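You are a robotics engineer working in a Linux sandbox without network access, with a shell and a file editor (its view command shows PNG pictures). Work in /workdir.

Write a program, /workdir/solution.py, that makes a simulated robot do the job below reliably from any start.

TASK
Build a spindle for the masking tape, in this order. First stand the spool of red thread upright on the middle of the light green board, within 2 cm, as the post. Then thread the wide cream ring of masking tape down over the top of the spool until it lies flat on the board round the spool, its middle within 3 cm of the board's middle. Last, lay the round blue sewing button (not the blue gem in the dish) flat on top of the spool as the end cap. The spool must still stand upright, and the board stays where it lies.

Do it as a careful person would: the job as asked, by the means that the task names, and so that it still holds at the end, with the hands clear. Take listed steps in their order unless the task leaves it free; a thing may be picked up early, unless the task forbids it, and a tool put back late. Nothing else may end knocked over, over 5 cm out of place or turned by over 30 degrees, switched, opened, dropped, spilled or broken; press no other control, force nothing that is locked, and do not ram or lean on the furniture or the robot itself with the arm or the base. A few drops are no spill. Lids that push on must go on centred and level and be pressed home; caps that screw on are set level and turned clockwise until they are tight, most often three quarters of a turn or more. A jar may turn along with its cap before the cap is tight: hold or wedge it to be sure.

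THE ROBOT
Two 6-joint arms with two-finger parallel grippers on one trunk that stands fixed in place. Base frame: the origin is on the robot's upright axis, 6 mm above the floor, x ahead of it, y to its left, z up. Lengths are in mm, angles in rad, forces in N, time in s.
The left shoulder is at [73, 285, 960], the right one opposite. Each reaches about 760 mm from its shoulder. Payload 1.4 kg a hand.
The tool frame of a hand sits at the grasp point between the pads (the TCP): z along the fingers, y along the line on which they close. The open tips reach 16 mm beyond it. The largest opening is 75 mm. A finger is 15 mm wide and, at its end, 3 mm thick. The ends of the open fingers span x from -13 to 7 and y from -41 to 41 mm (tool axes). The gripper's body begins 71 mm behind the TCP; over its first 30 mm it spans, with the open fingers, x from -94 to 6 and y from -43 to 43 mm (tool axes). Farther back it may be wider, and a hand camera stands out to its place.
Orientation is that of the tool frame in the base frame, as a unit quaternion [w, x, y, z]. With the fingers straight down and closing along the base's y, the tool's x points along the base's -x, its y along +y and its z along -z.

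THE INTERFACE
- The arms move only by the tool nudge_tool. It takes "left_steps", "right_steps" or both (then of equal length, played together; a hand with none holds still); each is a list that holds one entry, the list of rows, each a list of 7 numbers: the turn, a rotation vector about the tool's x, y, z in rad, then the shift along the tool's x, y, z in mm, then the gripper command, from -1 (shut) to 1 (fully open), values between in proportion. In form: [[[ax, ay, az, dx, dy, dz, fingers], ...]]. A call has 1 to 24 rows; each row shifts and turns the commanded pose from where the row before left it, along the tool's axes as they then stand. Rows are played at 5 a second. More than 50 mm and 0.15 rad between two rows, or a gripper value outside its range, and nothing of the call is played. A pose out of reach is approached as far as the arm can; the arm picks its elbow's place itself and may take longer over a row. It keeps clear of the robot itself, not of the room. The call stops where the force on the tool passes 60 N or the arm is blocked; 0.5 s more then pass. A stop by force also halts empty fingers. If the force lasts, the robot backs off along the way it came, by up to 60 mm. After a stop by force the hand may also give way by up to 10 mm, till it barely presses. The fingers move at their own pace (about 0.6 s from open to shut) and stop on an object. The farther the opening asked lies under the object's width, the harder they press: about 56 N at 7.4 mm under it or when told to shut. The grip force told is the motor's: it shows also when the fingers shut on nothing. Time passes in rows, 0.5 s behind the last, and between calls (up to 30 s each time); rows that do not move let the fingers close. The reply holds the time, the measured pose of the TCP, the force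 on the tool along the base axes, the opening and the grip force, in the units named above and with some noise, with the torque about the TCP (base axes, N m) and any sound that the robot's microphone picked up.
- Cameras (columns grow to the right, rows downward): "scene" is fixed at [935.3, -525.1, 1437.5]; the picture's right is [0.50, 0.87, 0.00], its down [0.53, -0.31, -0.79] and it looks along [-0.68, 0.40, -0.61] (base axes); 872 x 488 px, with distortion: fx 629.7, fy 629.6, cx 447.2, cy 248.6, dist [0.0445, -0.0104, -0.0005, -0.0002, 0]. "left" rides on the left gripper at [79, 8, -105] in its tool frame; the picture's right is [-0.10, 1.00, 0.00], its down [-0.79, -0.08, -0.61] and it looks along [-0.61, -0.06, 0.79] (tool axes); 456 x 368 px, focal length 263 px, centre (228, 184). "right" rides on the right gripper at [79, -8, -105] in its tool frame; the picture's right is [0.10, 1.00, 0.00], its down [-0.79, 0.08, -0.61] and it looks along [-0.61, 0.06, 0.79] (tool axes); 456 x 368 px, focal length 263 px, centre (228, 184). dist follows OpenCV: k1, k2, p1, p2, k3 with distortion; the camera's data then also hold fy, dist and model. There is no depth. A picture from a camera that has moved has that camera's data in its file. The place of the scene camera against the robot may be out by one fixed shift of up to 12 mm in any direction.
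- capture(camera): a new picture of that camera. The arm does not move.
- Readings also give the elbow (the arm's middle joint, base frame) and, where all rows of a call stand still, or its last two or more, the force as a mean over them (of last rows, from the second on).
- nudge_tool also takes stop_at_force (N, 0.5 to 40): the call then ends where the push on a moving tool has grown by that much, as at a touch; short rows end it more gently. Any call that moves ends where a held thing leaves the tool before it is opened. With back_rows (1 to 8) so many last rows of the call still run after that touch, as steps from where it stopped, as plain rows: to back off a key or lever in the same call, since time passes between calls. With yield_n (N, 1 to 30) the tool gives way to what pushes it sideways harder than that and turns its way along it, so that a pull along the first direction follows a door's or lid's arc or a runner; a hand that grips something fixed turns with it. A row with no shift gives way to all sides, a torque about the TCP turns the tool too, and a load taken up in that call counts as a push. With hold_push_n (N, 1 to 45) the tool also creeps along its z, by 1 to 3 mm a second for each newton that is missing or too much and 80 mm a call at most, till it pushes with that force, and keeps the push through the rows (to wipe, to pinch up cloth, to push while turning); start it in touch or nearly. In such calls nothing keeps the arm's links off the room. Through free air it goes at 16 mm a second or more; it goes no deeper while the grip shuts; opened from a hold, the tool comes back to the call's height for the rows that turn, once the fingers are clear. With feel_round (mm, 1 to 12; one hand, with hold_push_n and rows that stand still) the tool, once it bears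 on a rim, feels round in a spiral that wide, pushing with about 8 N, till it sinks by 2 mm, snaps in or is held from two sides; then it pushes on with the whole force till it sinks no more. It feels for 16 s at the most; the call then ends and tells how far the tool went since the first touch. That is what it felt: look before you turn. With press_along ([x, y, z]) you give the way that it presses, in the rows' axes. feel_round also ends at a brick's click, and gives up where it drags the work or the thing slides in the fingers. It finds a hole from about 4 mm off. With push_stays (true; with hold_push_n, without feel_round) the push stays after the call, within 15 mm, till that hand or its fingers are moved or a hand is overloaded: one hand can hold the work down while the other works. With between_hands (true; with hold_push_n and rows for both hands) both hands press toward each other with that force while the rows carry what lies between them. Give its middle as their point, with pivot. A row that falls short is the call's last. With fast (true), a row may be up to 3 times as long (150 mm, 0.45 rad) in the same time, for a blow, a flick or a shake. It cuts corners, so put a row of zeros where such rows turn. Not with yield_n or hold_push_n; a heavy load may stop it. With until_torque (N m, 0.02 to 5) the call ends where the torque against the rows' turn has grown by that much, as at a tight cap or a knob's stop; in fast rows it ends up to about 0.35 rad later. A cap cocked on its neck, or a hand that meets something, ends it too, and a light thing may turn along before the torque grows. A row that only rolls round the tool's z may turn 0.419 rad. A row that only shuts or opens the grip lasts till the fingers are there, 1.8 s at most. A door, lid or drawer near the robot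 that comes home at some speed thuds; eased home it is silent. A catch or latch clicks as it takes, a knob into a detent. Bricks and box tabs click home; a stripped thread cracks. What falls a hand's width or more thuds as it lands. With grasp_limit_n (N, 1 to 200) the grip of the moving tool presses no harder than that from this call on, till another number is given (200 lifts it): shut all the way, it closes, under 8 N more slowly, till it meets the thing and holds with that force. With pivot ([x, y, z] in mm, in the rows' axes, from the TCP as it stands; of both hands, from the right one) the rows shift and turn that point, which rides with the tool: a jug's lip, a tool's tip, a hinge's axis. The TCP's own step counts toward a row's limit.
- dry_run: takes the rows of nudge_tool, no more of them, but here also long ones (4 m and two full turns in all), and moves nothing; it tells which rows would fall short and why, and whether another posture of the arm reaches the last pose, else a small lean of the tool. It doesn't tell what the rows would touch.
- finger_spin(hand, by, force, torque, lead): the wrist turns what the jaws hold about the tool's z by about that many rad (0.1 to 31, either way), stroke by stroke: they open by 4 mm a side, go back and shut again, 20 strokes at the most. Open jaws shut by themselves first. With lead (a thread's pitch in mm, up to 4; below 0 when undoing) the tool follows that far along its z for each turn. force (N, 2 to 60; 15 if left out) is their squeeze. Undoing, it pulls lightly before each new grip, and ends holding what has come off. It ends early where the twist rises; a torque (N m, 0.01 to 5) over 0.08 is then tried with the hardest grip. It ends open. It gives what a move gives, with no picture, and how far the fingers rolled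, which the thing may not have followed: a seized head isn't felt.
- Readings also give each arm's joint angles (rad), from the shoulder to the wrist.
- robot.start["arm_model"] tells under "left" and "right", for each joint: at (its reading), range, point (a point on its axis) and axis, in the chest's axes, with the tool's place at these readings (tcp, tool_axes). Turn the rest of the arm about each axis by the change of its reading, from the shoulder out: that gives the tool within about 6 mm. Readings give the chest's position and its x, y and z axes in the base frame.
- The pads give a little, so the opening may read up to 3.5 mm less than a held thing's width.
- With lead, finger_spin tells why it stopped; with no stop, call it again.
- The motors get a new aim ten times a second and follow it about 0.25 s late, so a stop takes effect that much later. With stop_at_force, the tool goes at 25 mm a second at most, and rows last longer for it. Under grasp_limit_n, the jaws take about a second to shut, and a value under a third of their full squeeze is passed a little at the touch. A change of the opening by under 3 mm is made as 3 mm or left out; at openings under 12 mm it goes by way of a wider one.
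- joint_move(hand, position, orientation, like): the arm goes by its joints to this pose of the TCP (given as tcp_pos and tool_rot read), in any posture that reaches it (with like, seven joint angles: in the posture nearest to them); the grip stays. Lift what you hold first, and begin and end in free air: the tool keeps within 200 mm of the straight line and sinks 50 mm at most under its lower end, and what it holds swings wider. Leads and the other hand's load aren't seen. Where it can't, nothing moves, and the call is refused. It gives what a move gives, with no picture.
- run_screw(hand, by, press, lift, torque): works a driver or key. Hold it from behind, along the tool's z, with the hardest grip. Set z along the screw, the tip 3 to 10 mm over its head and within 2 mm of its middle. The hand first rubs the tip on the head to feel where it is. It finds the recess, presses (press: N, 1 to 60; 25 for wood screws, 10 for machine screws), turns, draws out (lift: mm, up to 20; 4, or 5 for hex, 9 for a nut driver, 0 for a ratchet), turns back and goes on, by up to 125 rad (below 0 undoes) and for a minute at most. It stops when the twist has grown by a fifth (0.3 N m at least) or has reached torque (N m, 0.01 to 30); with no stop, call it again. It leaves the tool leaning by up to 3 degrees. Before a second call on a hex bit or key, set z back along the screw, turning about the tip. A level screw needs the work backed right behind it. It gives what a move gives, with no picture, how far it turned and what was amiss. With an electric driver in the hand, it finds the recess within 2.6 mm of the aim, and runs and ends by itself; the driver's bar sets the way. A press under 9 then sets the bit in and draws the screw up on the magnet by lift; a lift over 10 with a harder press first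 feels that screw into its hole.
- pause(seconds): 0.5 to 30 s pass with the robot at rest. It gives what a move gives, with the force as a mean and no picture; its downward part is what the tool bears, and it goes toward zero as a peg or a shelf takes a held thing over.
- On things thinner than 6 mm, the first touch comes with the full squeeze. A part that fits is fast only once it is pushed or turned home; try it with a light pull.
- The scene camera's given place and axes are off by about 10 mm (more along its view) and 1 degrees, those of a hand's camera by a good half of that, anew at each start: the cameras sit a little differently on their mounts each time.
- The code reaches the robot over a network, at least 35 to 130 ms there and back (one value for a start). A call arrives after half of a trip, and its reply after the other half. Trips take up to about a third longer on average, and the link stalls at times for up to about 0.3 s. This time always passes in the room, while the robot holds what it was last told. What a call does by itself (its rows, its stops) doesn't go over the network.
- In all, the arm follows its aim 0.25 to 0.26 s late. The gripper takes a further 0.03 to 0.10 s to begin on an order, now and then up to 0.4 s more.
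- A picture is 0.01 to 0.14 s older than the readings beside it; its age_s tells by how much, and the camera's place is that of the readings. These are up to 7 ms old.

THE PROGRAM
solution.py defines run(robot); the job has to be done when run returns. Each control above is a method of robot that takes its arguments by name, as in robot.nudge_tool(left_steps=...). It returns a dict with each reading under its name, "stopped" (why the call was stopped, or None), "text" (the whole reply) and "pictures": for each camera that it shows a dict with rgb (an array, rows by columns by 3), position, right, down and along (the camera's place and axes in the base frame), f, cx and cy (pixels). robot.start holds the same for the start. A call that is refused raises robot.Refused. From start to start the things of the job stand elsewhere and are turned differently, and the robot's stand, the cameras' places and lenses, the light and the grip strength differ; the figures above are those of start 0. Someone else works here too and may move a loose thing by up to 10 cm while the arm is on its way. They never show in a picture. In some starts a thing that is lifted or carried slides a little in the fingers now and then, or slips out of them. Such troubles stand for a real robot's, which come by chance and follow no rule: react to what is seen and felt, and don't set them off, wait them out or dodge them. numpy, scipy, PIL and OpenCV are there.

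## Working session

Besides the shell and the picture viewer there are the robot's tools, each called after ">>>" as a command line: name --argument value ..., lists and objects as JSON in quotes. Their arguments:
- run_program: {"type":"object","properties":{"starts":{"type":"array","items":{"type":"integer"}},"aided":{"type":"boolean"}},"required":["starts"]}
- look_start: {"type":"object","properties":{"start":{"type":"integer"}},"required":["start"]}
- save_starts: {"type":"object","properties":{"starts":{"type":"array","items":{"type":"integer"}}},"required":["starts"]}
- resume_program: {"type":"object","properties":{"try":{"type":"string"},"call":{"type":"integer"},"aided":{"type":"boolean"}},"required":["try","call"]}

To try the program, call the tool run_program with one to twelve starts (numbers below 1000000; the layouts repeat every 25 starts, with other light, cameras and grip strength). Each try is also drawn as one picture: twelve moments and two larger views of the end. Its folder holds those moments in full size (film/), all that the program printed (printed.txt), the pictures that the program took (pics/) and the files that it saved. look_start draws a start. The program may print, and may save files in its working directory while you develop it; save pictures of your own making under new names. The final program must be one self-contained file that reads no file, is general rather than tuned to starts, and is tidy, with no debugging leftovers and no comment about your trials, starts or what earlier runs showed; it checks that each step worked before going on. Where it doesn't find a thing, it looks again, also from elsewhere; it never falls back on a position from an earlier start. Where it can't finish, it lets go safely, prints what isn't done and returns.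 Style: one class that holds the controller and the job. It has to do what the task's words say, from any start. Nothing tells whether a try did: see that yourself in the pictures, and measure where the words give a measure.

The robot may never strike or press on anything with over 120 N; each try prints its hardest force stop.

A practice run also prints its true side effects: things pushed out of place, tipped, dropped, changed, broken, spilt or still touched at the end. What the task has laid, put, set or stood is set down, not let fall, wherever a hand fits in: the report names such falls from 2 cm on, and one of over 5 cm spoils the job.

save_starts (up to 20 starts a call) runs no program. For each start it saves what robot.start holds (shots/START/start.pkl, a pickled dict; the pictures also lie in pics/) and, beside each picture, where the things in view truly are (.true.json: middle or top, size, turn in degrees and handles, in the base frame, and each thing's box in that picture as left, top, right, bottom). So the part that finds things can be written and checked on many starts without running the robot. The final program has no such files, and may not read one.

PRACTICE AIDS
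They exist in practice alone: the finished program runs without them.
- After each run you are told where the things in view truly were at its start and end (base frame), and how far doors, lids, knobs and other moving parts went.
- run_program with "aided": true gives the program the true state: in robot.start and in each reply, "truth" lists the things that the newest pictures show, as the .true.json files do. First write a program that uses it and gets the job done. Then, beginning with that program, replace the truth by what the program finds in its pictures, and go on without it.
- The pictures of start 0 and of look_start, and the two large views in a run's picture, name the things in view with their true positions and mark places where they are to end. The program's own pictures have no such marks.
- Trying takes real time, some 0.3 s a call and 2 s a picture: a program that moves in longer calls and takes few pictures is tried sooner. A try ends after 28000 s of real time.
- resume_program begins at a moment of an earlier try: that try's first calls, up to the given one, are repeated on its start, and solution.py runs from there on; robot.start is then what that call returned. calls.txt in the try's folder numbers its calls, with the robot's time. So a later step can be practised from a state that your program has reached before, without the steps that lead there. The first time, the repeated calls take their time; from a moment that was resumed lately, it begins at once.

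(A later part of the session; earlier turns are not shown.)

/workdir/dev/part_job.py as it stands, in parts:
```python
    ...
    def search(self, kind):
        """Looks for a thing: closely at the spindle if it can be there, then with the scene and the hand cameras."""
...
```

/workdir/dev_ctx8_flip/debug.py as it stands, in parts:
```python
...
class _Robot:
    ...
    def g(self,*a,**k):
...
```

```bash
cd /workdir && n=$(grep -a -n "work_on(button)" runs/035_start5033/trace.txt | head -1 | cut -d: -f1); sed -n "$n,\$p" runs/035_start5033/trace.txt | grep -a -v "settle(" | cut -c1-200 | head -130
```

```text
#85 t113 work_on(button)
  #85 plan(button, [401.3 138.0 775.7], [517.5 14.0 822.5]) -> (right, 0.38, 1.00) 
  #85 t113 pick(right, button, 0.38, 1.00)
    #87 travel(right, [356.8 128.4 904.1], R(p22.0), clearance=10, pace=30) -> None calls 1 err [1.763 2.604 0.988]
    #88 look -> view88 spool[516.9 12.5 779.2] t0 tape[513.9 17.5 779.2] t0 button[402.9 137.5 776.0] t0
    #88 sight(view88, button, [401.3 138.0 775.7], 140, touched=False) -> <[400.4 141.3 774.7] tilt 0.0 s1.00/1.00> 
    #89 travel(right, [381.5 137.2 838.1], R(p22.0), clearance=10, pace=12) -> None calls 1 err [0.8 1.2 4.8]
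    #90 look -> view90 spool[516.9 12.5 779.2] t0 tape[513.9 17.5 779.2] t0 button[402.9 137.5 776.0] t0
    #90 sight(view90, button, [400.4 141.3 774.7], 140, touched=False) -> <[402.4 139.3 774.8] tilt 0.0 s0.90/0.90> 
    #91 move(right, [390.9 136.7 825.7], R(p22.0), tolerance=4) -> None calls 1 err [-2.533 1.081 -0.788]
    #93 move(right, [401.9 139.2 796.9], R(p22.0), tolerance=2.00) -> None calls 2 err [-0.028 0.282 0.026]
      #94 move(right, [401.8 139.4 790.9], R(p22.2), pace=4) -> None calls 1 err [2.436 1.467 2.726]
    #97 lower(right, 791.87, patience=5) -> None calls 4 at [402.9 142.1 794.3] F [0.2, -1.2, -0.7] lag [-0.000 -0.004 0.001 -0.004 -0.002 -0.001]
    #98 look -> view98 spool[516.9 12.5 779.2] t0 tape[513.9 17.5 779.2] t0 button[402.9 137.5 776.0] t0
    #98 sight(view98, button, [402.4 139.3 777.3], 140, touched=True) -> <[397.3 138.6 777.2] tilt 0.0 s1.00/0.80> 
    #100 move(right, [396.1 137.3 799.3], R(p22.0), tolerance=2.00) -> None calls 2 err [-0.269 1.116 0.593]
      #101 move(right, [395.9 138.4 793.3], R(p22.1), pace=4) -> None calls 1 err [1.8 0.5 7.3]
    #106 lower(right, 794.27, patience=5) -> None calls 6 at [398.4 140.0 795.5] F [3.9, 4.9, -0.5] lag [0.004 -0.005 0.005 -0.002 -0.000 0.001]
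    #107 look -> view107 spool[516.9 12.5 779.2] t0 tape[513.9 17.5 779.2] t0 button[402.9 137.5 776.0] t0
    #107 sight(view107, button, [397.3 138.6 778.4], 140, touched=True) -> <[395.8 138.3 778.3] tilt 0.0 s1.00/0.78> 
    #108 move(right, [394.1 137.3 800.4], R(p22.0), tolerance=2.00) -> None calls 1 err [0.489 -0.607 -0.768]
      #109 move(right, [394.6 136.7 794.4], R(p21.9), pace=4) -> None calls 1 err [0.805 1.100 2.734]
    #114 lower(right, 795.37, patience=5) -> None calls 6 at [397.4 141.4 795.6] F [0.5, -0.7, -0.7] lag [0.002 -0.008 0.011 -0.004 -0.001 -0.001]
    #115 look -> view115 spool[516.9 12.5 779.2] t0 tape[513.9 17.5 779.2] t0 button[402.9 137.5 776.0] t0
    #115 sight(view115, button, [395.8 138.3 778.5], 140, touched=True) -> <[394.7 139.2 778.4] tilt 0.0 s1.00/0.78> 
    #117 move(right, [392.7 136.9 800.5], R(p22.0), tolerance=2.00) -> None calls 2 err [-0.054 0.193 -0.879]
      #118 move(right, [392.7 137.1 794.5], R(p22.1), pace=4) -> None calls 1 err [0.3 0.5 4.7]
    #123 lower(right, 795.46, patience=5) -> None calls 6 at [392.3 136.3 795.0] F [-2.3, -4.8, -0.6] lag [0.002 -0.001 -0.003 -0.009 -0.001 -0.001]
    #124 look -> view124 spool[516.9 12.5 779.2] t0 tape[513.9 17.5 779.2] t0 button[402.9 137.5 776.0] t0
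    #124 sight(view124, button, [394.7 139.2 778.0], 140, touched=True) -> <[395.6 139.2 777.9] tilt 0.0 s0.98/0.77> 
    #126 move(right, [395.1 139.3 800.0], R(p22.0), tolerance=2.00) -> None calls 2 err [-1.010 -0.340 -1.486]
      #127 move(right, [394.1 139.0 794.0], R(p21.9), pace=4) -> None calls 1 err [1.658 2.285 1.221]
    #131 lower(right, 795.00, patience=5) -> None calls 5 at [397.4 141.2 796.6] F [0.4, -1.0, -0.3] lag [0.004 -0.004 0.008 -0.004 -0.001 0.003]
    #132 look -> view132 spool[516.9 12.5 779.2] t0 tape[513.9 17.5 779.2] t0 button[402.9 137.5 776.0] t0
    #132 sight(view132, button, [395.6 139.2 779.5], 140, touched=True) -> <[394.4 138.2 779.4] tilt 0.0 s1.00/0.81> 
    XX #132 pick InterruptedError('the fingers do not come to rest beside the button')
#132 t164 take_stock()
  #132 t164 free_hands()
    #134 move(right, [380.6 137.0 885.7], R(p22.9), pace=15) -> None calls 1 err [2.039 -1.984 -2.147]
  #134 t168 survey()
    #135 look -> view135 spool[516.9 12.5 779.2] t0 tape[513.9 17.5 779.2] t0 button[402.9 137.5 776.0] t0
    #135 fit board -> <[515.3 13.7 778.4] tilt 0.8 s0.99/0.76> 
#135 t168 work_on(button)
  #135 plan(button, [394.4 138.2 779.4], [517.5 14.0 822.5]) -> (right, 0.38, 1.00) 
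  #135 t168 pick(right, button, 0.38, 1.00)
    #137 travel(right, [356.1 113.6 907.8], R(p22.0), clearance=10, pace=30) -> None calls 1 err [1.9 2.3 3.4]
    #138 look -> view138 spool[516.9 12.5 779.2] t0 tape[513.9 17.5 779.2] t0 button[402.9 137.5 776.0] t0
    #138 sight(view138, button, [394.4 138.2 779.4], 140, touched=False) -> <[399.0 141.6 777.9] tilt 0.0 s1.00/1.00> 
    #139 travel(right, [380.2 137.5 841.4], R(p22.0), clearance=10, pace=12) -> None calls 1 err [0.122 0.263 -0.265]
    #140 look -> view140 spool[516.9 12.5 779.2] t0 tape[513.9 17.5 779.2] t0 button[402.9 137.5 776.0] t0
    #140 sight(view140, button, [399.0 141.6 777.9], 140, touched=False) -> <[397.8 139.7 777.0] tilt 0.0 s0.97/0.95> 
    #141 move(right, [386.2 137.2 827.9], R(p22.0), tolerance=4) -> None calls 1 err [1.0 1.2 3.2]
    #144 move(right, [397.2 139.6 799.1], R(p22.0), tolerance=2.00) -> None calls 3 err [1.548 1.394 0.165]
      #145 move(right, [398.8 141.0 793.1], R(p22.3), pace=4) -> None calls 1 err [-0.345 -0.472 0.472]
    #148 lower(right, 794.12, patience=5) -> None calls 4 at [397.3 140.7 794.4] F [-3.0, -3.9, 0.3] lag [-0.000 -0.007 0.010 -0.012 0.001 -0.002]
    #149 look -> view149 spool[516.9 12.5 779.2] t0 tape[513.9 17.5 779.2] t0 button[402.9 137.5 776.0] t0
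    #149 sight(view149, button, [397.8 139.7 777.3], 140, touched=True) -> <[395.3 138.1 777.3] tilt 0.0 s1.00/0.81> 
    #152 move(right, [395.3 138.1 799.4], R(p22.0), tolerance=2.00) -> None calls 3 err [-0.626 -0.407 0.062]
      #153 move(right, [394.6 137.7 793.4], R(p21.9), pace=4) -> None calls 1 err [-1.343 -1.385 0.601]
    #157 lower(right, 794.37, patience=5) -> None calls 5 at [397.9 140.8 799.9] F [-2.0, -2.5, -0.8] lag [0.002 -0.004 0.012 -0.010 0.001 0.000]
    #158 look -> view158 spool[516.9 12.5 779.2] t0 tape[513.9 17.5 779.2] t0 button[402.9 137.5 776.0] t0
    #158 sight(view158, button, [395.3 138.1 782.8], 140, touched=True) -> <[390.7 135.6 782.5] tilt 0.0 s0.97/0.80> 
    #160 move(right, [388.8 134.1 804.5], R(p22.0), tolerance=2.00) -> None calls 2 err [0.190 -0.545 0.575]
      #161 move(right, [389.0 133.6 798.5], R(p22.2), pace=4) -> None calls 1 err [-0.6 1.0 3.4]
    #168 lower(right, 799.54, patience=5) -> None calls 8 at [390.5 137.4 799.0] F [1.8, 3.8, -0.6] lag [-0.000 -0.006 0.021 -0.012 0.001 0.000]
    #169 look -> view169 spool[516.9 12.5 779.2] t0 tape[513.9 17.5 779.2] t0 button[402.9 137.5 776.0] t0
    #169 sight(view169, button, [390.7 135.6 781.9], 140, touched=True) -> <[390.3 137.5 781.6] tilt 0.0 s0.98/0.83> 
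    #170 grip(right, 18.00) -> 0.00 
    XX #170 pick InterruptedError('the fingers missed the button')
#170 t209 take_stock()
  #170 t209 free_hands()
    #172 move(right, [375.3 132.0 885.7], R(p23.1), pace=15) -> None calls 1 err [1.868 0.728 1.823]
  #172 t213 survey()
    #173 look -> view173 spool[516.9 12.5 779.2] t0 tape[513.9 17.5 779.2] t0 button[402.9 137.5 776.0] t0
    #173 fit board -> <[515.2 13.6 778.2] tilt 0.7 s1.00/0.76> 
#173 t213 work_on(button)
  #173 plan(button, [390.3 137.5 781.6], [517.5 14.0 822.5]) -> (right, 0.38, 1.00) 
  #173 t213 pick(right, button, 0.38, 1.00)
    #175 travel(right, [362.9 101.2 909.9], R(p22.0), clearance=10, pace=30) -> None calls 1 err [-0.396 1.343 2.625]
    #176 look -> view176 spool[516.9 12.5 779.2] t0 tape[513.9 17.5 779.2] t0 button[402.9 137.5 776.0] t0
    #176 sight(view176, button, [390.3 137.5 781.6], 140, touched=False) -> <[400.3 137.8 779.3] tilt 0.0 s1.00/1.00> 
    #177 travel(right, [381.4 133.7 842.8], R(p22.0), clearance=10, pace=12) -> None calls 1 err [2.704 1.035 -0.604]
    #178 look -> view178 spool[516.9 12.5 779.2] t0 tape[513.9 17.5 779.2] t0 button[402.9 137.5 776.0] t0
    #178 sight(view178, button, [400.3 137.8 779.3], 140, touched=False) -> <[397.4 139.2 777.3] tilt 0.0 s1.00/1.00> 
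    #179 move(right, [385.9 136.8 828.2], R(p22.0), tolerance=4) -> None calls 1 err [0.138 0.740 1.599]
    #181 move(right, [396.9 139.1 799.4], R(p22.0), tolerance=2.00) -> None calls 2 err [-0.866 0.485 0.242]
      #182 move(right, [396.0 139.6 793.4], R(p21.9), pace=4) -> None calls 1 err [2.3 4.2 2.2]
    #186 lower(right, 794.37, patience=5) -> None calls 5 at [398.1 143.1 794.6] F [0.2, 1.1, 0.5] lag [-0.001 -0.008 0.008 -0.009 -0.001 -0.000]
    #187 look -> view187 spool[516.9 12.5 779.2] t0 tape[513.9 17.5 779.2] t0 button[402.9 137.5 776.0] t0
    #187 sight(view187, button, [397.4 139.2 777.6], 140, touched=True) -> <[397.6 137.9 777.4] tilt 0.0 s1.00/0.79> 
    #188 move(right, [396.0 136.1 799.5], R(p22.0), tolerance=2.00) -> None calls 1 err [-1.658 0.639 -0.697]
      #189 move(right, [394.3 136.7 793.5], R(p21.8), pace=4) -> None calls 1 err [3.4 2.8 5.9]
    #194 lower(right, 794.51, patience=5) -> None calls 6 at [395.4 139.5 795.1] F [-2.6, -4.8, -0.1] lag [-0.001 -0.008 0.009 -0.009 -0.001 -0.000]
    #195 look -> view195 spool[516.9 12.5 779.2] t0 tape[513.9 17.5 779.2] t0 button[402.9 137.5 776.0] t0
    #195 sight(view195, button, [397.6 137.9 778.0], 140, touched=True) -> <[396.1 139.1 777.9] tilt 0.0 s0.96/0.79> 
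    #196 grip(right, 18.00) -> 0.00 
    XX #196 pick InterruptedError('the fingers missed the button')
#196 t244 take_stock()
  #196 t244 free_hands()
    #198 move(right, [380.8 137.7 885.7], R(p23.6), pace=15) -> None calls 1 err [0.0 -1.6 -4.4]
  #198 t248 survey()
    #199 look -> view199 spool[516.9 12.5 779.2] t0 tape[513.9 17.5 779.2] t0 button[404.9 131.5 776.0] t0
    #199 fit board -> <[518.1 15.2 782.0] tilt 1.9 s0.98/0.74> 
#199 t248 work_on(button)
  #199 plan(button, [396.1 139.1 777.9], [517.5 14.0 822.5]) -> (right, 0.38, 1.00) 
  #199 t248 pick(right, button, 0.38, 1.00)
    #201 travel(right, [357.7 114.6 906.2], R(p22.0), clearance=10, pace=30) -> None calls 1 err [2.3 4.7 2.9]
    #202 look -> view202 spool[516.9 12.5 779.2] t0 tape[513.9 17.5 779.2] t0 button[404.9 131.5 776.0] t0
    #202 sight(view202, button, [396.1 139.1 777.9], 140, touched=False) -> <[401.8 136.1 776.7] tilt 0.0 s1.00/1.00> 
    #203 travel(right, [382.9 132.1 840.2], R(p22.0), clearance=10, pace=12) -> None calls 1 err [-0.306 0.646 1.638]
    #204 look -> view204 spool[516.9 12.5 779.2] t0 tape[513.9 17.5 779.2] t0 button[404.9 131.5 776.0] t0
    #204 sight(view204, button, [401.8 136.1 776.7], 140, touched=False) -> <[401.6 132.8 776.7] tilt 0.0 s0.95/0.93> 
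    #206 move(right, [390.0 130.3 827.6], R(p22.0), tolerance=4) -> None calls 2 err [2.230 1.276 -0.066]
    #208 move(right, [401.0 132.6 798.8], R(p22.0), tolerance=2.00) -> None calls 2 err [0.750 1.015 1.665]
      #209 move(right, [401.7 133.6 792.8], R(p22.3), pace=4) -> None calls 1 err [0.828 1.103 0.588]
    #212 lower(right, 793.76, patience=5) -> None calls 4 at [401.7 135.3 793.8] F [-0.2, -2.0, 0.2] lag [-0.001 -0.007 0.004 -0.008 -0.000 -0.000]
    #213 look -> view213 spool[516.9 12.5 779.2] t0 tape[513.9 17.5 779.2] t0 button[404.9 131.5 776.0] t0
    #213 sight(view213, button, [401.6 132.8 776.8], 140, touched=True) -> <[399.8 132.6 776.7] tilt 0.0 s1.00/0.88> 
    #216 move(right, [399.1 131.9 798.7], R(p22.0), tolerance=2.00) -> None calls 3 err [-0.920 -1.506 1.103]
      #217 move(right, [398.1 130.4 792.7], R(p21.9), pace=4) -> None calls 1 err [2.4 3.2 7.3]
    #222 lower(right, 793.75, patience=5) -> None calls 6 at [401.2 133.9 796.8] F [-6.2, -6.9, 0.4] lag [0.001 -0.007 0.012 -0.009 -0.000 0.001]
    #223 look -> view223 spool[516.9 12.5 779.2] t0 tape[513.9 17.5 779.2] t0 button[404.9 131.5 776.0] t0
    #223 sight(view223, button, [399.8 132.6 779.8], 140, touched=True) -> <[397.3 130.6 779.5] tilt 0.0 s1.00/0.90> 
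    #225 move(right, [395.2 128.8 801.6], R(p22.0), tolerance=2.00) -> None calls 2 err [-0.737 -0.616 -1.376]
      #226 move(right, [394.5 128.1 795.6], R(p21.9), pace=4) -> None calls 1 err [0.9 1.3 4.4]
    #231 lower(right, 796.56, patience=5) -> None calls 6 at [395.4 128.9 794.4] F [-0.2, 0.2, -0.1] lag [0.001 -0.007 0.003 -0.006 -0.000 -0.000]
    #232 look -> view232 spool[516.9 12.5 779.2] t0 tape[513.9 17.5 779.2] t0 button[404.9 131.5 776.0] t0
    #232 sight(view232, button, [397.3 130.6 777.3], 140, touched=True) -> <[400.0 132.9 777.1] tilt 0.0 s1.00/0.88> 
    #233 move(right, [399.0 132.4 799.2], R(p22.0), tolerance=2.00) -> None calls 1 err [0.847 0.249 1.468]
      #234 move(right, [399.8 132.6 793.2], R(p22.2), pace=4) -> None calls 1 err [1.4 3.7 4.1]
```

View /workdir/runs/035_start5033/film.png

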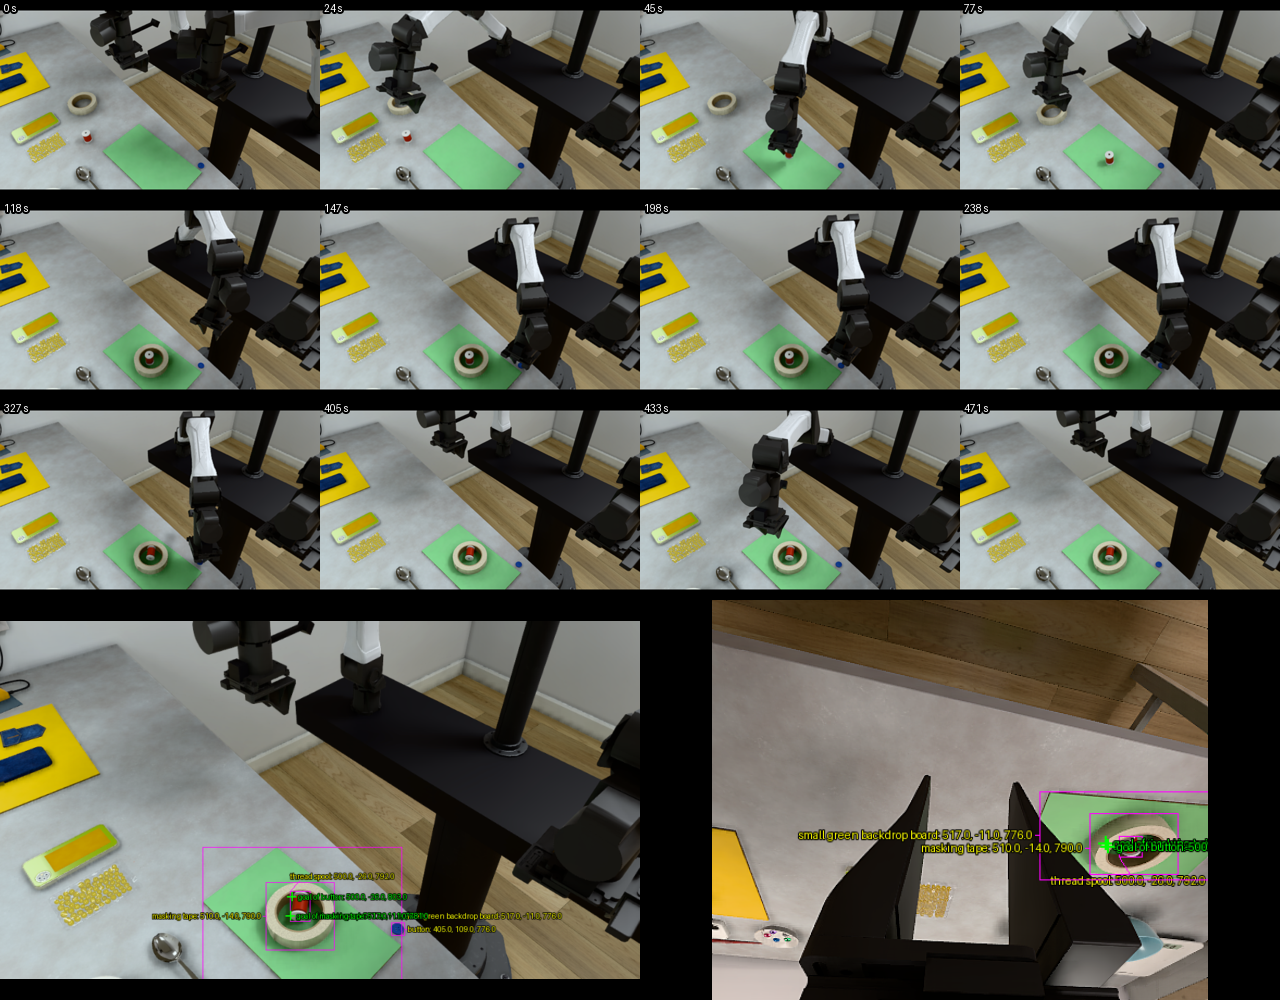

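```bash
cd /workdir && n=$(grep -a -n "#233 move" runs/035_start5033/trace.txt | head -1 | cut -d: -f1); sed -n "$n,\$p" runs/035_start5033/trace.txt | grep -a -v "settle(" | cut -c1-200 | head -60; cat dev/show.py; python dev/show.py 3 runs/035_start5033 90 98 124 169 195 232
```

```text
    #233 move(right, [399.0 132.4 799.2], R(p22.0), tolerance=2.00) -> None calls 1 err [0.847 0.249 1.468]
      #234 move(right, [399.8 132.6 793.2], R(p22.2), pace=4) -> None calls 1 err [1.4 3.7 4.1]
    #238 lower(right, 794.22, patience=5) -> None calls 5 at [402.8 136.1 796.4] F [-0.9, -0.3, -0.2] lag [0.001 -0.002 0.002 -0.003 -0.000 0.001]
    #239 look -> view239 spool[516.9 12.5 779.2] t0 tape[513.9 17.5 779.2] t0 button[404.9 131.5 776.0] t0
    #239 sight(view239, button, [400.0 132.9 779.3], 140, touched=True) -> <[397.4 130.9 779.1] tilt 0.0 s1.00/0.91> 
    #241 move(right, [395.3 129.1 801.1], R(p22.0), tolerance=2.00) -> None calls 2 err [0.516 -0.005 -0.339]
      #242 move(right, [395.9 129.1 795.1], R(p21.7), pace=4) -> None calls 1 err [2.6 4.4 4.8]
    #246 lower(right, 796.11, patience=5) -> None calls 5 at [396.7 131.2 794.8] F [-1.8, -2.9, -0.5] lag [0.000 -0.007 0.005 -0.006 -0.000 -0.000]
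    #247 look -> view247 spool[516.9 12.5 779.2] t0 tape[513.9 17.5 779.2] t0 button[404.9 131.5 776.0] t0
    #247 sight(view247, button, [397.4 130.9 777.7], 140, touched=True) -> <[399.8 133.1 777.5] tilt 0.0 s1.00/0.90> 
    #248 grip(right, 18.00) -> 20.60 
    #249 move(right, [397.0 131.6 832.9], R(p23.0)) -> None calls 1 err [0.6 -0.1 -3.4]
      #250 look -> view250 spool[516.9 12.5 779.2] t0 tape[513.9 17.5 779.2] t0 button[404.9 130.5 810.0] t0
      #250 fit button -> <[400.6 132.2 811.3] tilt 1.0 s1.00/0.90> 
    #250 check_held(right) -> view250 tool [4.2 -0.1 17.9] world <[400.6 132.2 811.3] tilt 1.0> w 20.6
  #251 travel(right, [550.8 39.7 863.6], R(p22.0), clearance=16, pace=18) -> None calls 1 err [-5.2 -2.4 -8.2]
    #252 look -> view252 spool[516.9 12.5 779.2] t0 tape[513.9 17.5 779.2] t0 button[544.9 35.5 834.0] t1
    #252 fit button -> <[548.8 39.5 836.9] tilt 0.7 s1.00/0.91> 
  #252 check_held(right) -> view252 tool [3.8 0.0 18.5] world <[548.8 39.5 836.9] tilt 0.7> w 20.6
      XX #262 settle InterruptedError('something holds the right hand back')
#262 t321 take_stock()
  #262 t321 free_hands()
    #262 t321 put_aside(right, [399.8 133.1 777.5])
      #263 travel(right, [397.7 130.4 834.1], R(p22.0), clearance=16, pace=18) -> None calls 1 err [2.4 2.8 5.6]
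        #264 look -> view264 spool[496.9 -3.5 772.2] t90 tape[507.9 8.5 779.2] t0 button[406.9 133.5 820.0] t4
        #264 fit button -> <[403.1 137.2 821.7] tilt 2.9 s1.00/0.81> 
      #264 check_held(right) -> view264 tool [2.3 0.1 18.6] world <[403.1 137.2 821.7] tilt 2.9> w 20.6
      #265 move(right, [396.8 129.2 805.6], R(p22.0), tolerance=4, pace=8.00) -> None calls 1 err [1.2 0.7 3.6]
        #266 look -> view266 spool[496.9 -3.5 772.2] t90 tape[507.9 8.5 779.2] t0 button[404.9 131.5 791.0] t3
        #266 fit button -> <[401.3 134.2 790.9] tilt 2.9 s1.00/0.77> 
      #266 check_held(right) -> view266 tool [2.0 0.1 19.0] world <[401.3 134.2 790.9] tilt 2.9> w 20.6
        #268 move(right, [396.2 127.7 794.9], R(p22.0), pace=4) -> None calls 1 err [0.182 0.229 1.874]
      #273 lower(right, 795.94) -> None calls 6 at [398.3 128.6 794.1] F [1.6, 2.9, 1.7] lag [0.003 -0.005 0.010 -0.009 0.001 -0.001]
        #275 move(right, [386.2 115.8 843.5], R(p22.9)) -> None calls 1 err [1.652 0.817 1.298]
  #275 t338 survey()
    #276 look -> view276 spool[498.9 -4.5 772.2] t90 tape[508.9 7.5 779.2] t0 button[403.9 131.5 776.0] t0
    #276 fit board -> <[515.9 12.2 777.3] tilt 0.5 s1.00/0.77> 
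#276 t338 work_on(button)
  #276 plan(button, [399.8 133.1 777.5], [517.5 14.0 822.5]) -> (right, 0.38, 1.00) 
  #276 t338 pick(right, button, 0.38, 1.00)
    #277 move(right, [385.4 113.4 865.7], R(p23.2), pace=15) -> None calls 1 err [0.097 -0.223 0.441]
    #279 travel(right, [355.2 123.7 905.9], R(p22.0), clearance=10, pace=30) -> None calls 1 err [1.471 0.080 -1.298]
    #280 look -> view280 spool[498.9 -4.5 772.2] t90 tape[508.9 7.5 779.2] t0 button[403.9 131.5 776.0] t0
    #280 sight(view280, button, [399.8 133.1 777.5], 140, touched=False) -> <[400.3 134.5 776.4] tilt 0.0 s1.00/1.00> 
    #281 travel(right, [381.4 130.5 839.8], R(p22.0), clearance=10, pace=12) -> None calls 1 err [-1.093 -1.654 0.435]
    #282 look -> view282 spool[498.9 -4.5 772.2] t90 tape[508.9 7.5 779.2] t0 button[403.9 131.5 776.0] t0
    #282 sight(view282, button, [400.3 134.5 776.4], 140, touched=False) -> <[402.3 132.3 775.9] tilt 0.0 s0.95/0.95> 
    #283 move(right, [390.8 129.9 826.8], R(p22.0), tolerance=4) -> None calls 1 err [-1.502 0.899 -0.462]
    #285 move(right, [401.8 132.2 798.0], R(p22.0), tolerance=2.00) -> None calls 2 err [0.726 1.494 0.304]
      #286 move(right, [402.5 133.7 792.0], R(p22.2), pace=4) -> None calls 1 err [1.425 0.112 1.307]
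    #289 lower(right, 792.98, patience=5) -> None calls 4 at [403.7 134.7 794.8] F [-0.7, -1.3, 1.0] lag [0.001 -0.003 0.009 -0.008 -0.001 -0.000]
    #290 look -> view290 spool[498.9 -4.5 772.2] t90 tape[508.9 7.5 779.2] t0 button[403.9 131.5 776.0] t0
    #290 sight(view290, button, [402.3 132.3 777.7], 140, touched=True) -> <[399.7 132.1 777.6] tilt 0.0 s0.97/0.80> 
    #294 move(right, [398.5 131.4 799.7], R(p22.0), tolerance=2.00) -> None calls 4 err [-0.727 -0.916 -1.119]
      #295 move(right, [397.8 130.5 793.7], R(p21.8), pace=4) -> None calls 1 err [0.519 0.691 1.029]
    #298 lower(right, 794.70, patience=5) -> None calls 4 at [399.1 130.5 794.7] F [3.7, 5.2, 1.5] lag [0.003 -0.005 0.009 -0.008 0.001 -0.000]
    #299 look -> view299 spool[498.9 -4.5 772.2] t90 tape[508.9 7.5 779.2] t0 button[403.9 131.5 776.0] t0
    #299 sight(view299, button, [399.7 132.1 777.6], 140, touched=True) -> <[399.3 132.5 777.6] tilt 0.0 s1.00/0.82> 
    #300 grip(right, 18.00) -> 21.10 
    #301 move(right, [399.1 131.6 833.4], R(p22.3)) -> None calls 1 err [0.163 -1.098 -2.751]
# show.py rundir [cols] n n n...   -> /tmp/m.png
exec(open('/workdir/dev/t1.py').read())
import glob
from PIL import Image,ImageDraw
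S=mk(pickle.load(open('shots/0/start.pkl','rb')))
def load(d,n):
    V=pickle.load(open(d+'/views.pkl','rb')); F=sorted([f for f in glob.glob(d+'/pics/*.png') if '/000_' not in f],key=lambda f:int(f.split('/')[-1].split('_')[0]))
    later=[v for v in V if v['n']>0]; v=[v for v in V if v['n']==n][-1]
    f=F[[w['n'] for w in later].index(n)] if n else d+'/pics/000_scene.png'
    pic=json.load(open(f[:-3]+'json')); pic['rgb']=np.array(Image.open(f).convert('RGB'))
    S.white=v['white']; S.table=v['table']; S.things=dict(v['things'])
    S.robot.capture=lambda camera:{'pictures':{camera:pic}}
    view=S.look([a for a in S.arms if a.name==v['arm']][0] if v['arm'] else None); view.eye,view.rot=v['eye'],v['rot']
    return v,view
if __name__=='__main__':
    cols=int(sys.argv[1]); tiles=[]
    for a in sys.argv[2:]:
        if not a.isdigit(): d=a; continue
        v,view=load(d,int(a)); sc=1 if cols>2 else 2
        im=cv2.resize(view.rgb.clip(0,255).astype(np.uint8),None,fx=sc,fy=sc,interpolation=cv2.INTER_CUBIC)
        for k,f in v.get('fits',[]):
            if f and f.score>.4: draw(S,view,k,f,im,sc,(255,0,255) if f.score>.6 else (255,255,0))
        im=Image.fromarray(im); im.thumbnail((456*sc,368*sc)); ImageDraw.Draw(im).text((3,3),d[-12:]+' '+a,fill=(255,255,0)); tiles.append(im)
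    w,h=456*sc,368*sc; W=Image.new('RGB',(w*cols,h*((len(tiles)+cols-1)//cols)))
    for i,t in enumerate(tiles): W.paste(t,(w*(i%cols),h*(i//cols)))
    W.save('/tmp/m.png')
```

View /tmp/m.png

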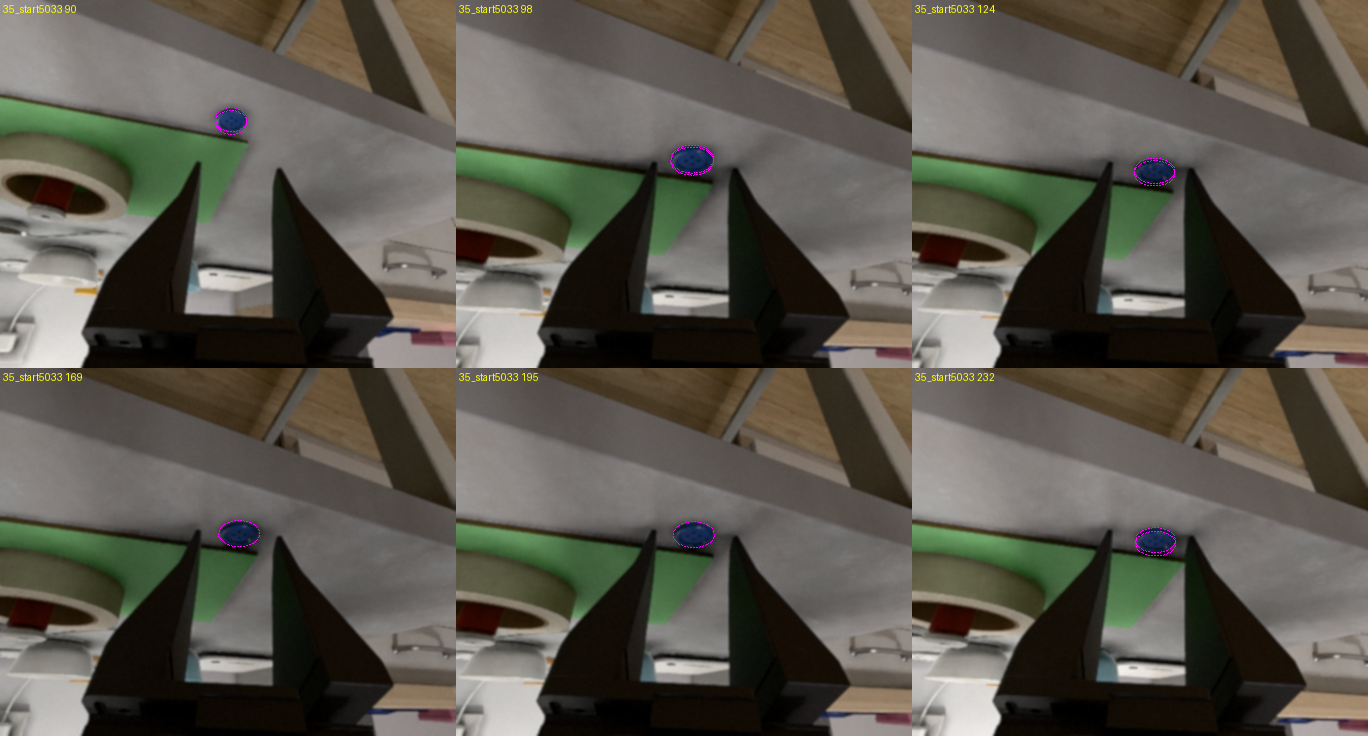

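```bash
cd /workdir && awk '($1>=93&&$1<=131)||($1>=144&&$1<=170)||($1>=181&&$1<=196)' runs/035_start5033/moves.txt | cut -c1-130; grep -a solve_errors runs/035_start5033/trace.txt | tail -1
```

```text
93 t125.4 right 2 g0.07 [399.2, 131.5, 801.0] w 39.4 ff 0.0 F [-3.9, -5.1, -0.2]
94 t126.6 right 3 g0.07 [401.8, 133.4, 798.0] w 39.6 ff 0.3 F [2.6, 3.4, 3.4]
95 t127.7 right 2 g0.07 [401.7, 133.3, 797.9] w 39.4 ff 0.8 F [1.5, 4.5, 2.7]
96 t128.7 right 2 g0.07 [401.6, 133.3, 797.8] w 39.6 ff 0.2 F [3.1, 6.2, 4.8]
97 t129.8 right 2 g0.07 [400.7, 134.1, 798.9] w 39.4 ff 0.1 F [0.2, -1.2, -0.7]
99 t131.4 right 4 g0.07 [395.6, 131.5, 804.6] w 39.4 ff 0.1 F [3.5, 5.2, -0.3]
100 t132.4 right 2 g0.07 [393.8, 130.6, 804.2] w 39.4 ff 0.1 F [4.0, 5.3, -1.2]
101 t133.7 right 3 g0.07 [394.7, 131.0, 804.2] w 39.4 ff 0.1 F [-1.9, -5.0, 0.1]
102 t134.7 right 2 g0.07 [395.3, 132.6, 802.6] w 39.4 ff 0.0 F [2.5, 2.8, 0.5]
103 t135.8 right 2 g0.07 [394.7, 131.6, 799.2] w 39.4 ff 0.2 F [2.1, 1.3, 0.8]
104 t136.8 right 2 g0.07 [394.8, 132.1, 798.3] w 39.4 ff 0.2 F [2.8, 5.2, 1.7]
105 t137.9 right 2 g0.07 [394.9, 132.1, 798.2] w 39.4 ff 0.2 F [3.9, 5.6, 3.2]
106 t138.9 right 2 g0.07 [396.1, 132.4, 800.0] w 39.4 ff 0.0 F [3.9, 4.9, -0.5]
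108 t140.4 right 3 g0.07 [392.3, 129.0, 803.8] w 39.4 ff 0.0 F [-2.3, -3.8, -1.1]
109 t141.6 right 3 g0.07 [393.3, 130.0, 801.3] w 39.4 ff 0.1 F [-1.9, -2.8, 0.4]
110 t142.7 right 2 g0.07 [394.2, 132.4, 800.0] w 39.4 ff 0.0 F [2.3, 0.2, 1.3]
111 t143.8 right 2 g0.07 [393.8, 131.7, 798.3] w 39.4 ff 0.1 F [3.7, 5.6, 3.6]
112 t144.8 right 2 g0.07 [393.8, 131.4, 798.3] w 39.4 ff 0.1 F [3.5, 3.9, 4.6]
113 t145.8 right 2 g0.07 [393.5, 131.5, 798.1] w 39.4 ff 0.3 F [2.8, 4.9, 5.7]
114 t146.9 right 2 g0.07 [394.8, 133.4, 800.1] w 39.4 ff 0.0 F [0.5, -0.7, -0.7]
116 t148.5 right 4 g0.07 [392.4, 131.0, 808.0] w 39.4 ff 0.0 F [-1.1, -2.2, -0.6]
117 t149.6 right 2 g0.07 [390.8, 128.8, 803.5] w 39.4 ff 0.0 F [2.2, 2.4, 0.4]
118 t150.8 right 3 g0.07 [390.8, 129.3, 803.0] w 39.4 ff 0.1 F [-4.5, -5.7, 1.0]
119 t151.8 right 2 g0.07 [392.1, 131.4, 802.5] w 39.4 ff 0.1 F [0.0, -0.2, 1.8]
120 t152.9 right 2 g0.07 [391.2, 129.8, 797.9] w 39.4 ff 0.0 F [1.4, 0.9, 2.2]
121 t153.9 right 2 g0.07 [391.2, 129.8, 797.9] w 39.4 ff 0.1 F [2.9, 4.1, 3.9]
122 t155.0 right 2 g0.07 [391.2, 129.8, 797.6] w 39.6 ff 0.5 F [4.0, 4.8, 4.5]
123 t156.0 right 2 g0.07 [390.2, 128.0, 798.9] w 39.4 ff 0.0 F [-2.3, -4.8, -0.6]
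125 t157.2 right 2 g0.07 [392.9, 131.1, 805.5] w 39.4 ff 0.1 F [-3.6, -6.0, -0.2]
126 t158.3 right 2 g0.07 [392.5, 130.7, 802.9] w 39.4 ff 0.0 F [-4.6, -6.5, 0.7]
127 t159.6 right 3 g0.07 [393.9, 133.0, 799.1] w 39.4 ff 0.0 F [5.4, 6.6, 1.1]
128 t160.7 right 2 g0.07 [394.0, 131.7, 797.7] w 39.4 ff 0.3 F [2.6, 4.7, 3.6]
129 t161.7 right 2 g0.07 [393.6, 132.1, 797.6] w 39.4 ff 0.4 F [3.9, 6.2, 4.7]
130 t162.7 right 2 g0.07 [393.4, 132.1, 797.8] w 39.4 ff 0.3 F [3.3, 4.8, 3.8]
131 t163.8 right 2 g0.07 [394.8, 133.2, 800.7] w 39.4 ff 0.0 F [0.4, -1.0, -0.3]
144 t180.1 right 2 g0.07 [396.6, 133.1, 803.7] w 39.4 ff 0.1 F [0.4, 0.8, 0.9]
145 t181.4 right 3 g0.07 [396.2, 132.0, 797.5] w 39.4 ff 0.0 F [-4.6, -6.2, 2.5]
146 t182.6 right 2 g0.07 [396.4, 131.9, 797.3] w 39.4 ff 0.0 F [-5.9, -6.7, 2.4]
147 t183.6 right 2 g0.07 [396.4, 131.9, 797.2] w 39.4 ff 0.0 F [-4.4, -5.8, 3.6]
148 t184.7 right 2 g0.07 [395.7, 132.9, 799.2] w 39.4 ff 0.0 F [-3.0, -3.9, 0.3]
150 t185.9 right 2 g0.07 [394.9, 132.2, 803.6] w 39.4 ff 0.0 F [3.6, 5.9, -1.2]
151 t186.9 right 2 g0.07 [393.7, 129.9, 806.3] w 39.4 ff 0.2 F [7.6, 8.3, -0.9]
152 t187.9 right 2 g0.07 [392.6, 130.0, 803.8] w 39.4 ff 0.1 F [3.6, 5.6, -0.4]
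153 t189.2 right 3 g0.07 [391.0, 128.7, 798.4] w 39.4 ff 0.1 F [1.3, 1.0, 0.5]
154 t190.2 right 2 g0.07 [390.7, 128.9, 798.2] w 39.4 ff 0.2 F [-0.5, -0.6, -0.2]
155 t191.4 right 2 g0.07 [392.6, 130.8, 800.7] w 39.4 ff 0.1 F [-3.9, -4.5, 1.0]
156 t192.5 right 2 g0.07 [394.0, 131.7, 800.4] w 39.4 ff 0.1 F [-2.6, -1.8, 0.7]
157 t193.5 right 2 g0.07 [395.3, 133.4, 804.3] w 39.4 ff 0.1 F [-2.0, -2.5, -0.8]
159 t195.2 right 4 g0.07 [389.3, 128.0, 810.7] w 39.4 ff 0.1 F [2.9, 5.3, -1.0]
160 t196.2 right 2 g0.07 [386.5, 125.3, 808.9] w 39.4 ff 0.0 F [6.5, 10.1, -0.4]
161 t197.4 right 3 g0.07 [386.2, 126.2, 805.5] w 39.4 ff 0.2 F [-1.3, -2.5, -0.3]
162 t198.5 right 2 g0.07 [387.7, 127.4, 806.0] w 39.4 ff 0.1 F [-0.8, -1.6, 0.5]
163 t199.5 right 2 g0.07 [388.0, 127.7, 803.7] w 39.4 ff 0.0 F [2.0, 2.9, 1.7]
164 t200.6 right 2 g0.07 [386.3, 125.8, 799.4] w 39.4 ff 0.0 F [0.7, 0.0, 0.3]
165 t201.6 right 2 g0.07 [386.4, 125.8, 798.3] w 39.4 ff 0.3 F [1.2, 2.0, 2.9]
166 t202.7 right 2 g0.07 [386.4, 125.7, 798.2] w 39.4 ff 0.0 F [1.9, 3.1, 2.6]
167 t203.7 right 2 g0.07 [386.7, 125.4, 798.0] w 39.4 ff 0.4 F [0.1, 0.3, 3.4]
168 t204.7 right 2 g0.07 [388.3, 129.2, 802.9] w 39.4 ff 0.1 F [1.8, 3.8, -0.6]
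170 t209.2 right 7 g-1.00 [389.7, 128.9, 802.8] w 0.0 ff 26.8 F [-2.3, -4.1, -0.4]
181 t226.0 right 2 g0.07 [393.7, 131.6, 803.7] w 40.0 ff 0.0 F [-4.0, -3.4, 0.9]
182 t227.4 right 3 g0.07 [396.1, 136.1, 800.0] w 40.0 ff 0.1 F [4.4, 6.4, -0.2]
183 t228.4 right 2 g0.07 [396.4, 134.8, 798.4] w 40.0 ff 0.0 F [3.7, 6.9, 2.9]
184 t229.4 right 2 g0.07 [396.3, 134.7, 798.3] w 40.0 ff 0.1 F [2.9, 5.2, 3.6]
185 t230.5 right 2 g0.07 [395.9, 134.5, 798.5] w 40.0 ff 0.0 F [2.7, 5.7, 3.1]
186 t231.5 right 2 g0.07 [395.9, 135.1, 799.3] w 40.0 ff 0.0 F [0.2, 1.1, 0.5]
188 t233.2 right 4 g0.07 [392.4, 128.7, 802.8] w 40.0 ff 0.1 F [-2.0, -2.5, -0.7]
189 t234.4 right 3 g0.07 [395.5, 130.9, 803.9] w 40.0 ff 0.0 F [-0.6, -0.8, 1.3]
190 t235.5 right 2 g0.07 [394.8, 130.5, 800.4] w 40.0 ff 0.1 F [1.4, 1.2, 0.3]
191 t236.5 right 2 g0.07 [394.3, 130.5, 798.4] w 40.0 ff 0.0 F [3.6, 5.1, 3.5]
192 t237.5 right 2 g0.07 [393.5, 130.7, 798.3] w 40.0 ff 0.0 F [2.2, 2.7, 3.5]
193 t238.6 right 2 g0.07 [393.5, 130.6, 798.4] w 40.0 ff 0.2 F [2.7, 4.5, 3.5]
194 t239.6 right 2 g0.07 [393.2, 131.3, 799.3] w 40.0 ff 0.0 F [-2.6, -4.8, -0.1]
196 t244.1 right 7 g-1.00 [395.2, 133.6, 802.5] w 0.0 ff 0.1 F [0.4, -0.2, 0.6]
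    #358 solve_errors -> [-0.2, 0.0, 0.1, -0.2, 1.5, -1.5, 0.0, 0.0, 0.0, -7.9, 17.5, 3.3, -0.7, -3.9, 0.6] misfit 0.7 n 5 tips 5 
```

```bash
cd /workdir && cat > dev/a1.py <<'EOF'
import glob,re,sys,numpy as np
rows=[]
for d in sorted(sum([glob.glob('runs/%s_start*'%p) for p in sys.argv[1:]],[])):
    try: T=open(d+'/trace.txt',errors='ignore').read().split('\n'); M={}
    except: continue
    for l in open(d+'/moves.txt'):
        m=re.match(r'(\d+) t\S+ (\w+) \d+ g\S+ (\[.*?\]) w (\S+) ff \S+ F (\[.*?\])',l)
        M[int(m[1])]=(np.array(eval(m[3])),np.array(eval(m[5])),m[2])
    for i,l in enumerate(T):
        m=re.search(r'#(\d+) lower\(.*patience=5\).*calls (\d+)',l)
        if m:
            n=int(m[1]); g=[re.search(r'#(\d+) grip\(.*-> (\S+)',x) for x in T[i+1:i+6]]; g=[x for x in g if x and int(x[1])==n+2]
            p=float(re.search(r'R\(p([\d.]+)',T[i-1])[1])
            base=np.array([73,285 if M[n][2]=='left' else -285]); out=(M[n][0][:2]-base); out/=np.linalg.norm(out)
            rise=M[n][0]-M[n-1][0]
            gm=M[n+2][0]-M[n][0] if g else np.zeros(3)
            rows.append((d[5:],n,p,rise[2],rise[:2]@out,M[n-1][1][2],M[n][1][2],float(g[0][2]) if g else -1,gm[2],gm[:2]@out))
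A=np.array([r[2:] for r in rows])
print(len(A),'lowers; rise pct',np.percentile(A[:,1],[10,25,50,75,90,97]).round(1))
G=A[A[:,5]>=0]; ok=abs(G[:,5]-21)<3
print(len(G),'grips, ok',ok.mean())
for lo,hi in((-9,.3),(.3,.7),(.7,1.2),(1.2,2),(2,9)):
    s=(G[:,1]>lo)&(G[:,1]<=hi); print(lo,hi,s.sum(),ok[s].mean().round(2))
for r in rows:
    if r[7]>=0 and abs(r[7]-21)>=3: print(r[0],r[1],'pitch %.0f rise %.1f out %.1f Fz %.1f->%.1f w %.1f grip dz %.1f dout %.1f'%r[2:])
print('ok grips dz',np.percentile(G[ok,6],[5,25,50,75,95]).round(1),'dout',np.percentile(G[ok,7],[5,25,50,75,95]).round(1))
EOF
python dev/a1.py '02[4-9]' '03[0145]'
```

```text
231 lowers; rise pct [0.4 0.7 0.9 1.2 1.9 2.9]
117 grips, ok 0.9316239316239316
-9 0.3 15 0.93
0.3 0.7 30 0.97
0.7 1.2 51 0.94
1.2 2 19 0.89
2 9 2 0.5
026_start1033 128 pitch 22 rise 1.6 out 0.0 Fz 4.0->-0.4 w 0.0 grip dz 2.3 dout 3.1
027_start2031 132 pitch 46 rise 0.5 out 0.6 Fz 1.4->-0.1 w 0.0 grip dz -1.0 dout -0.8
027_start2034 105 pitch 36 rise 1.0 out -0.4 Fz 5.5->0.8 w 0.0 grip dz 3.7 dout 4.5
030_start4008 93 pitch 20 rise 1.5 out 0.3 Fz 3.9->0.5 w 0.0 grip dz 2.5 dout 3.3
035_start5028 203 pitch 40 rise 0.8 out 0.3 Fz 3.7->-0.8 w 0.0 grip dz 0.3 dout 0.4
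035_start5028 295 pitch 40 rise -0.1 out -0.1 Fz 0.9->1.1 w 0.0 grip dz 4.0 dout 2.5
035_start5033 168 pitch 22 rise 4.9 out 4.0 Fz 3.4->-0.6 w 0.0 grip dz -0.1 dout 0.6
035_start5033 194 pitch 22 rise 0.9 out 0.4 Fz 3.5->-0.1 w 0.0 grip dz 3.2 dout 3.0
ok grips dz [-0.1  0.   0.   0.2  1. ] dout [-0.2 -0.   0.1  0.7  1.8]
```

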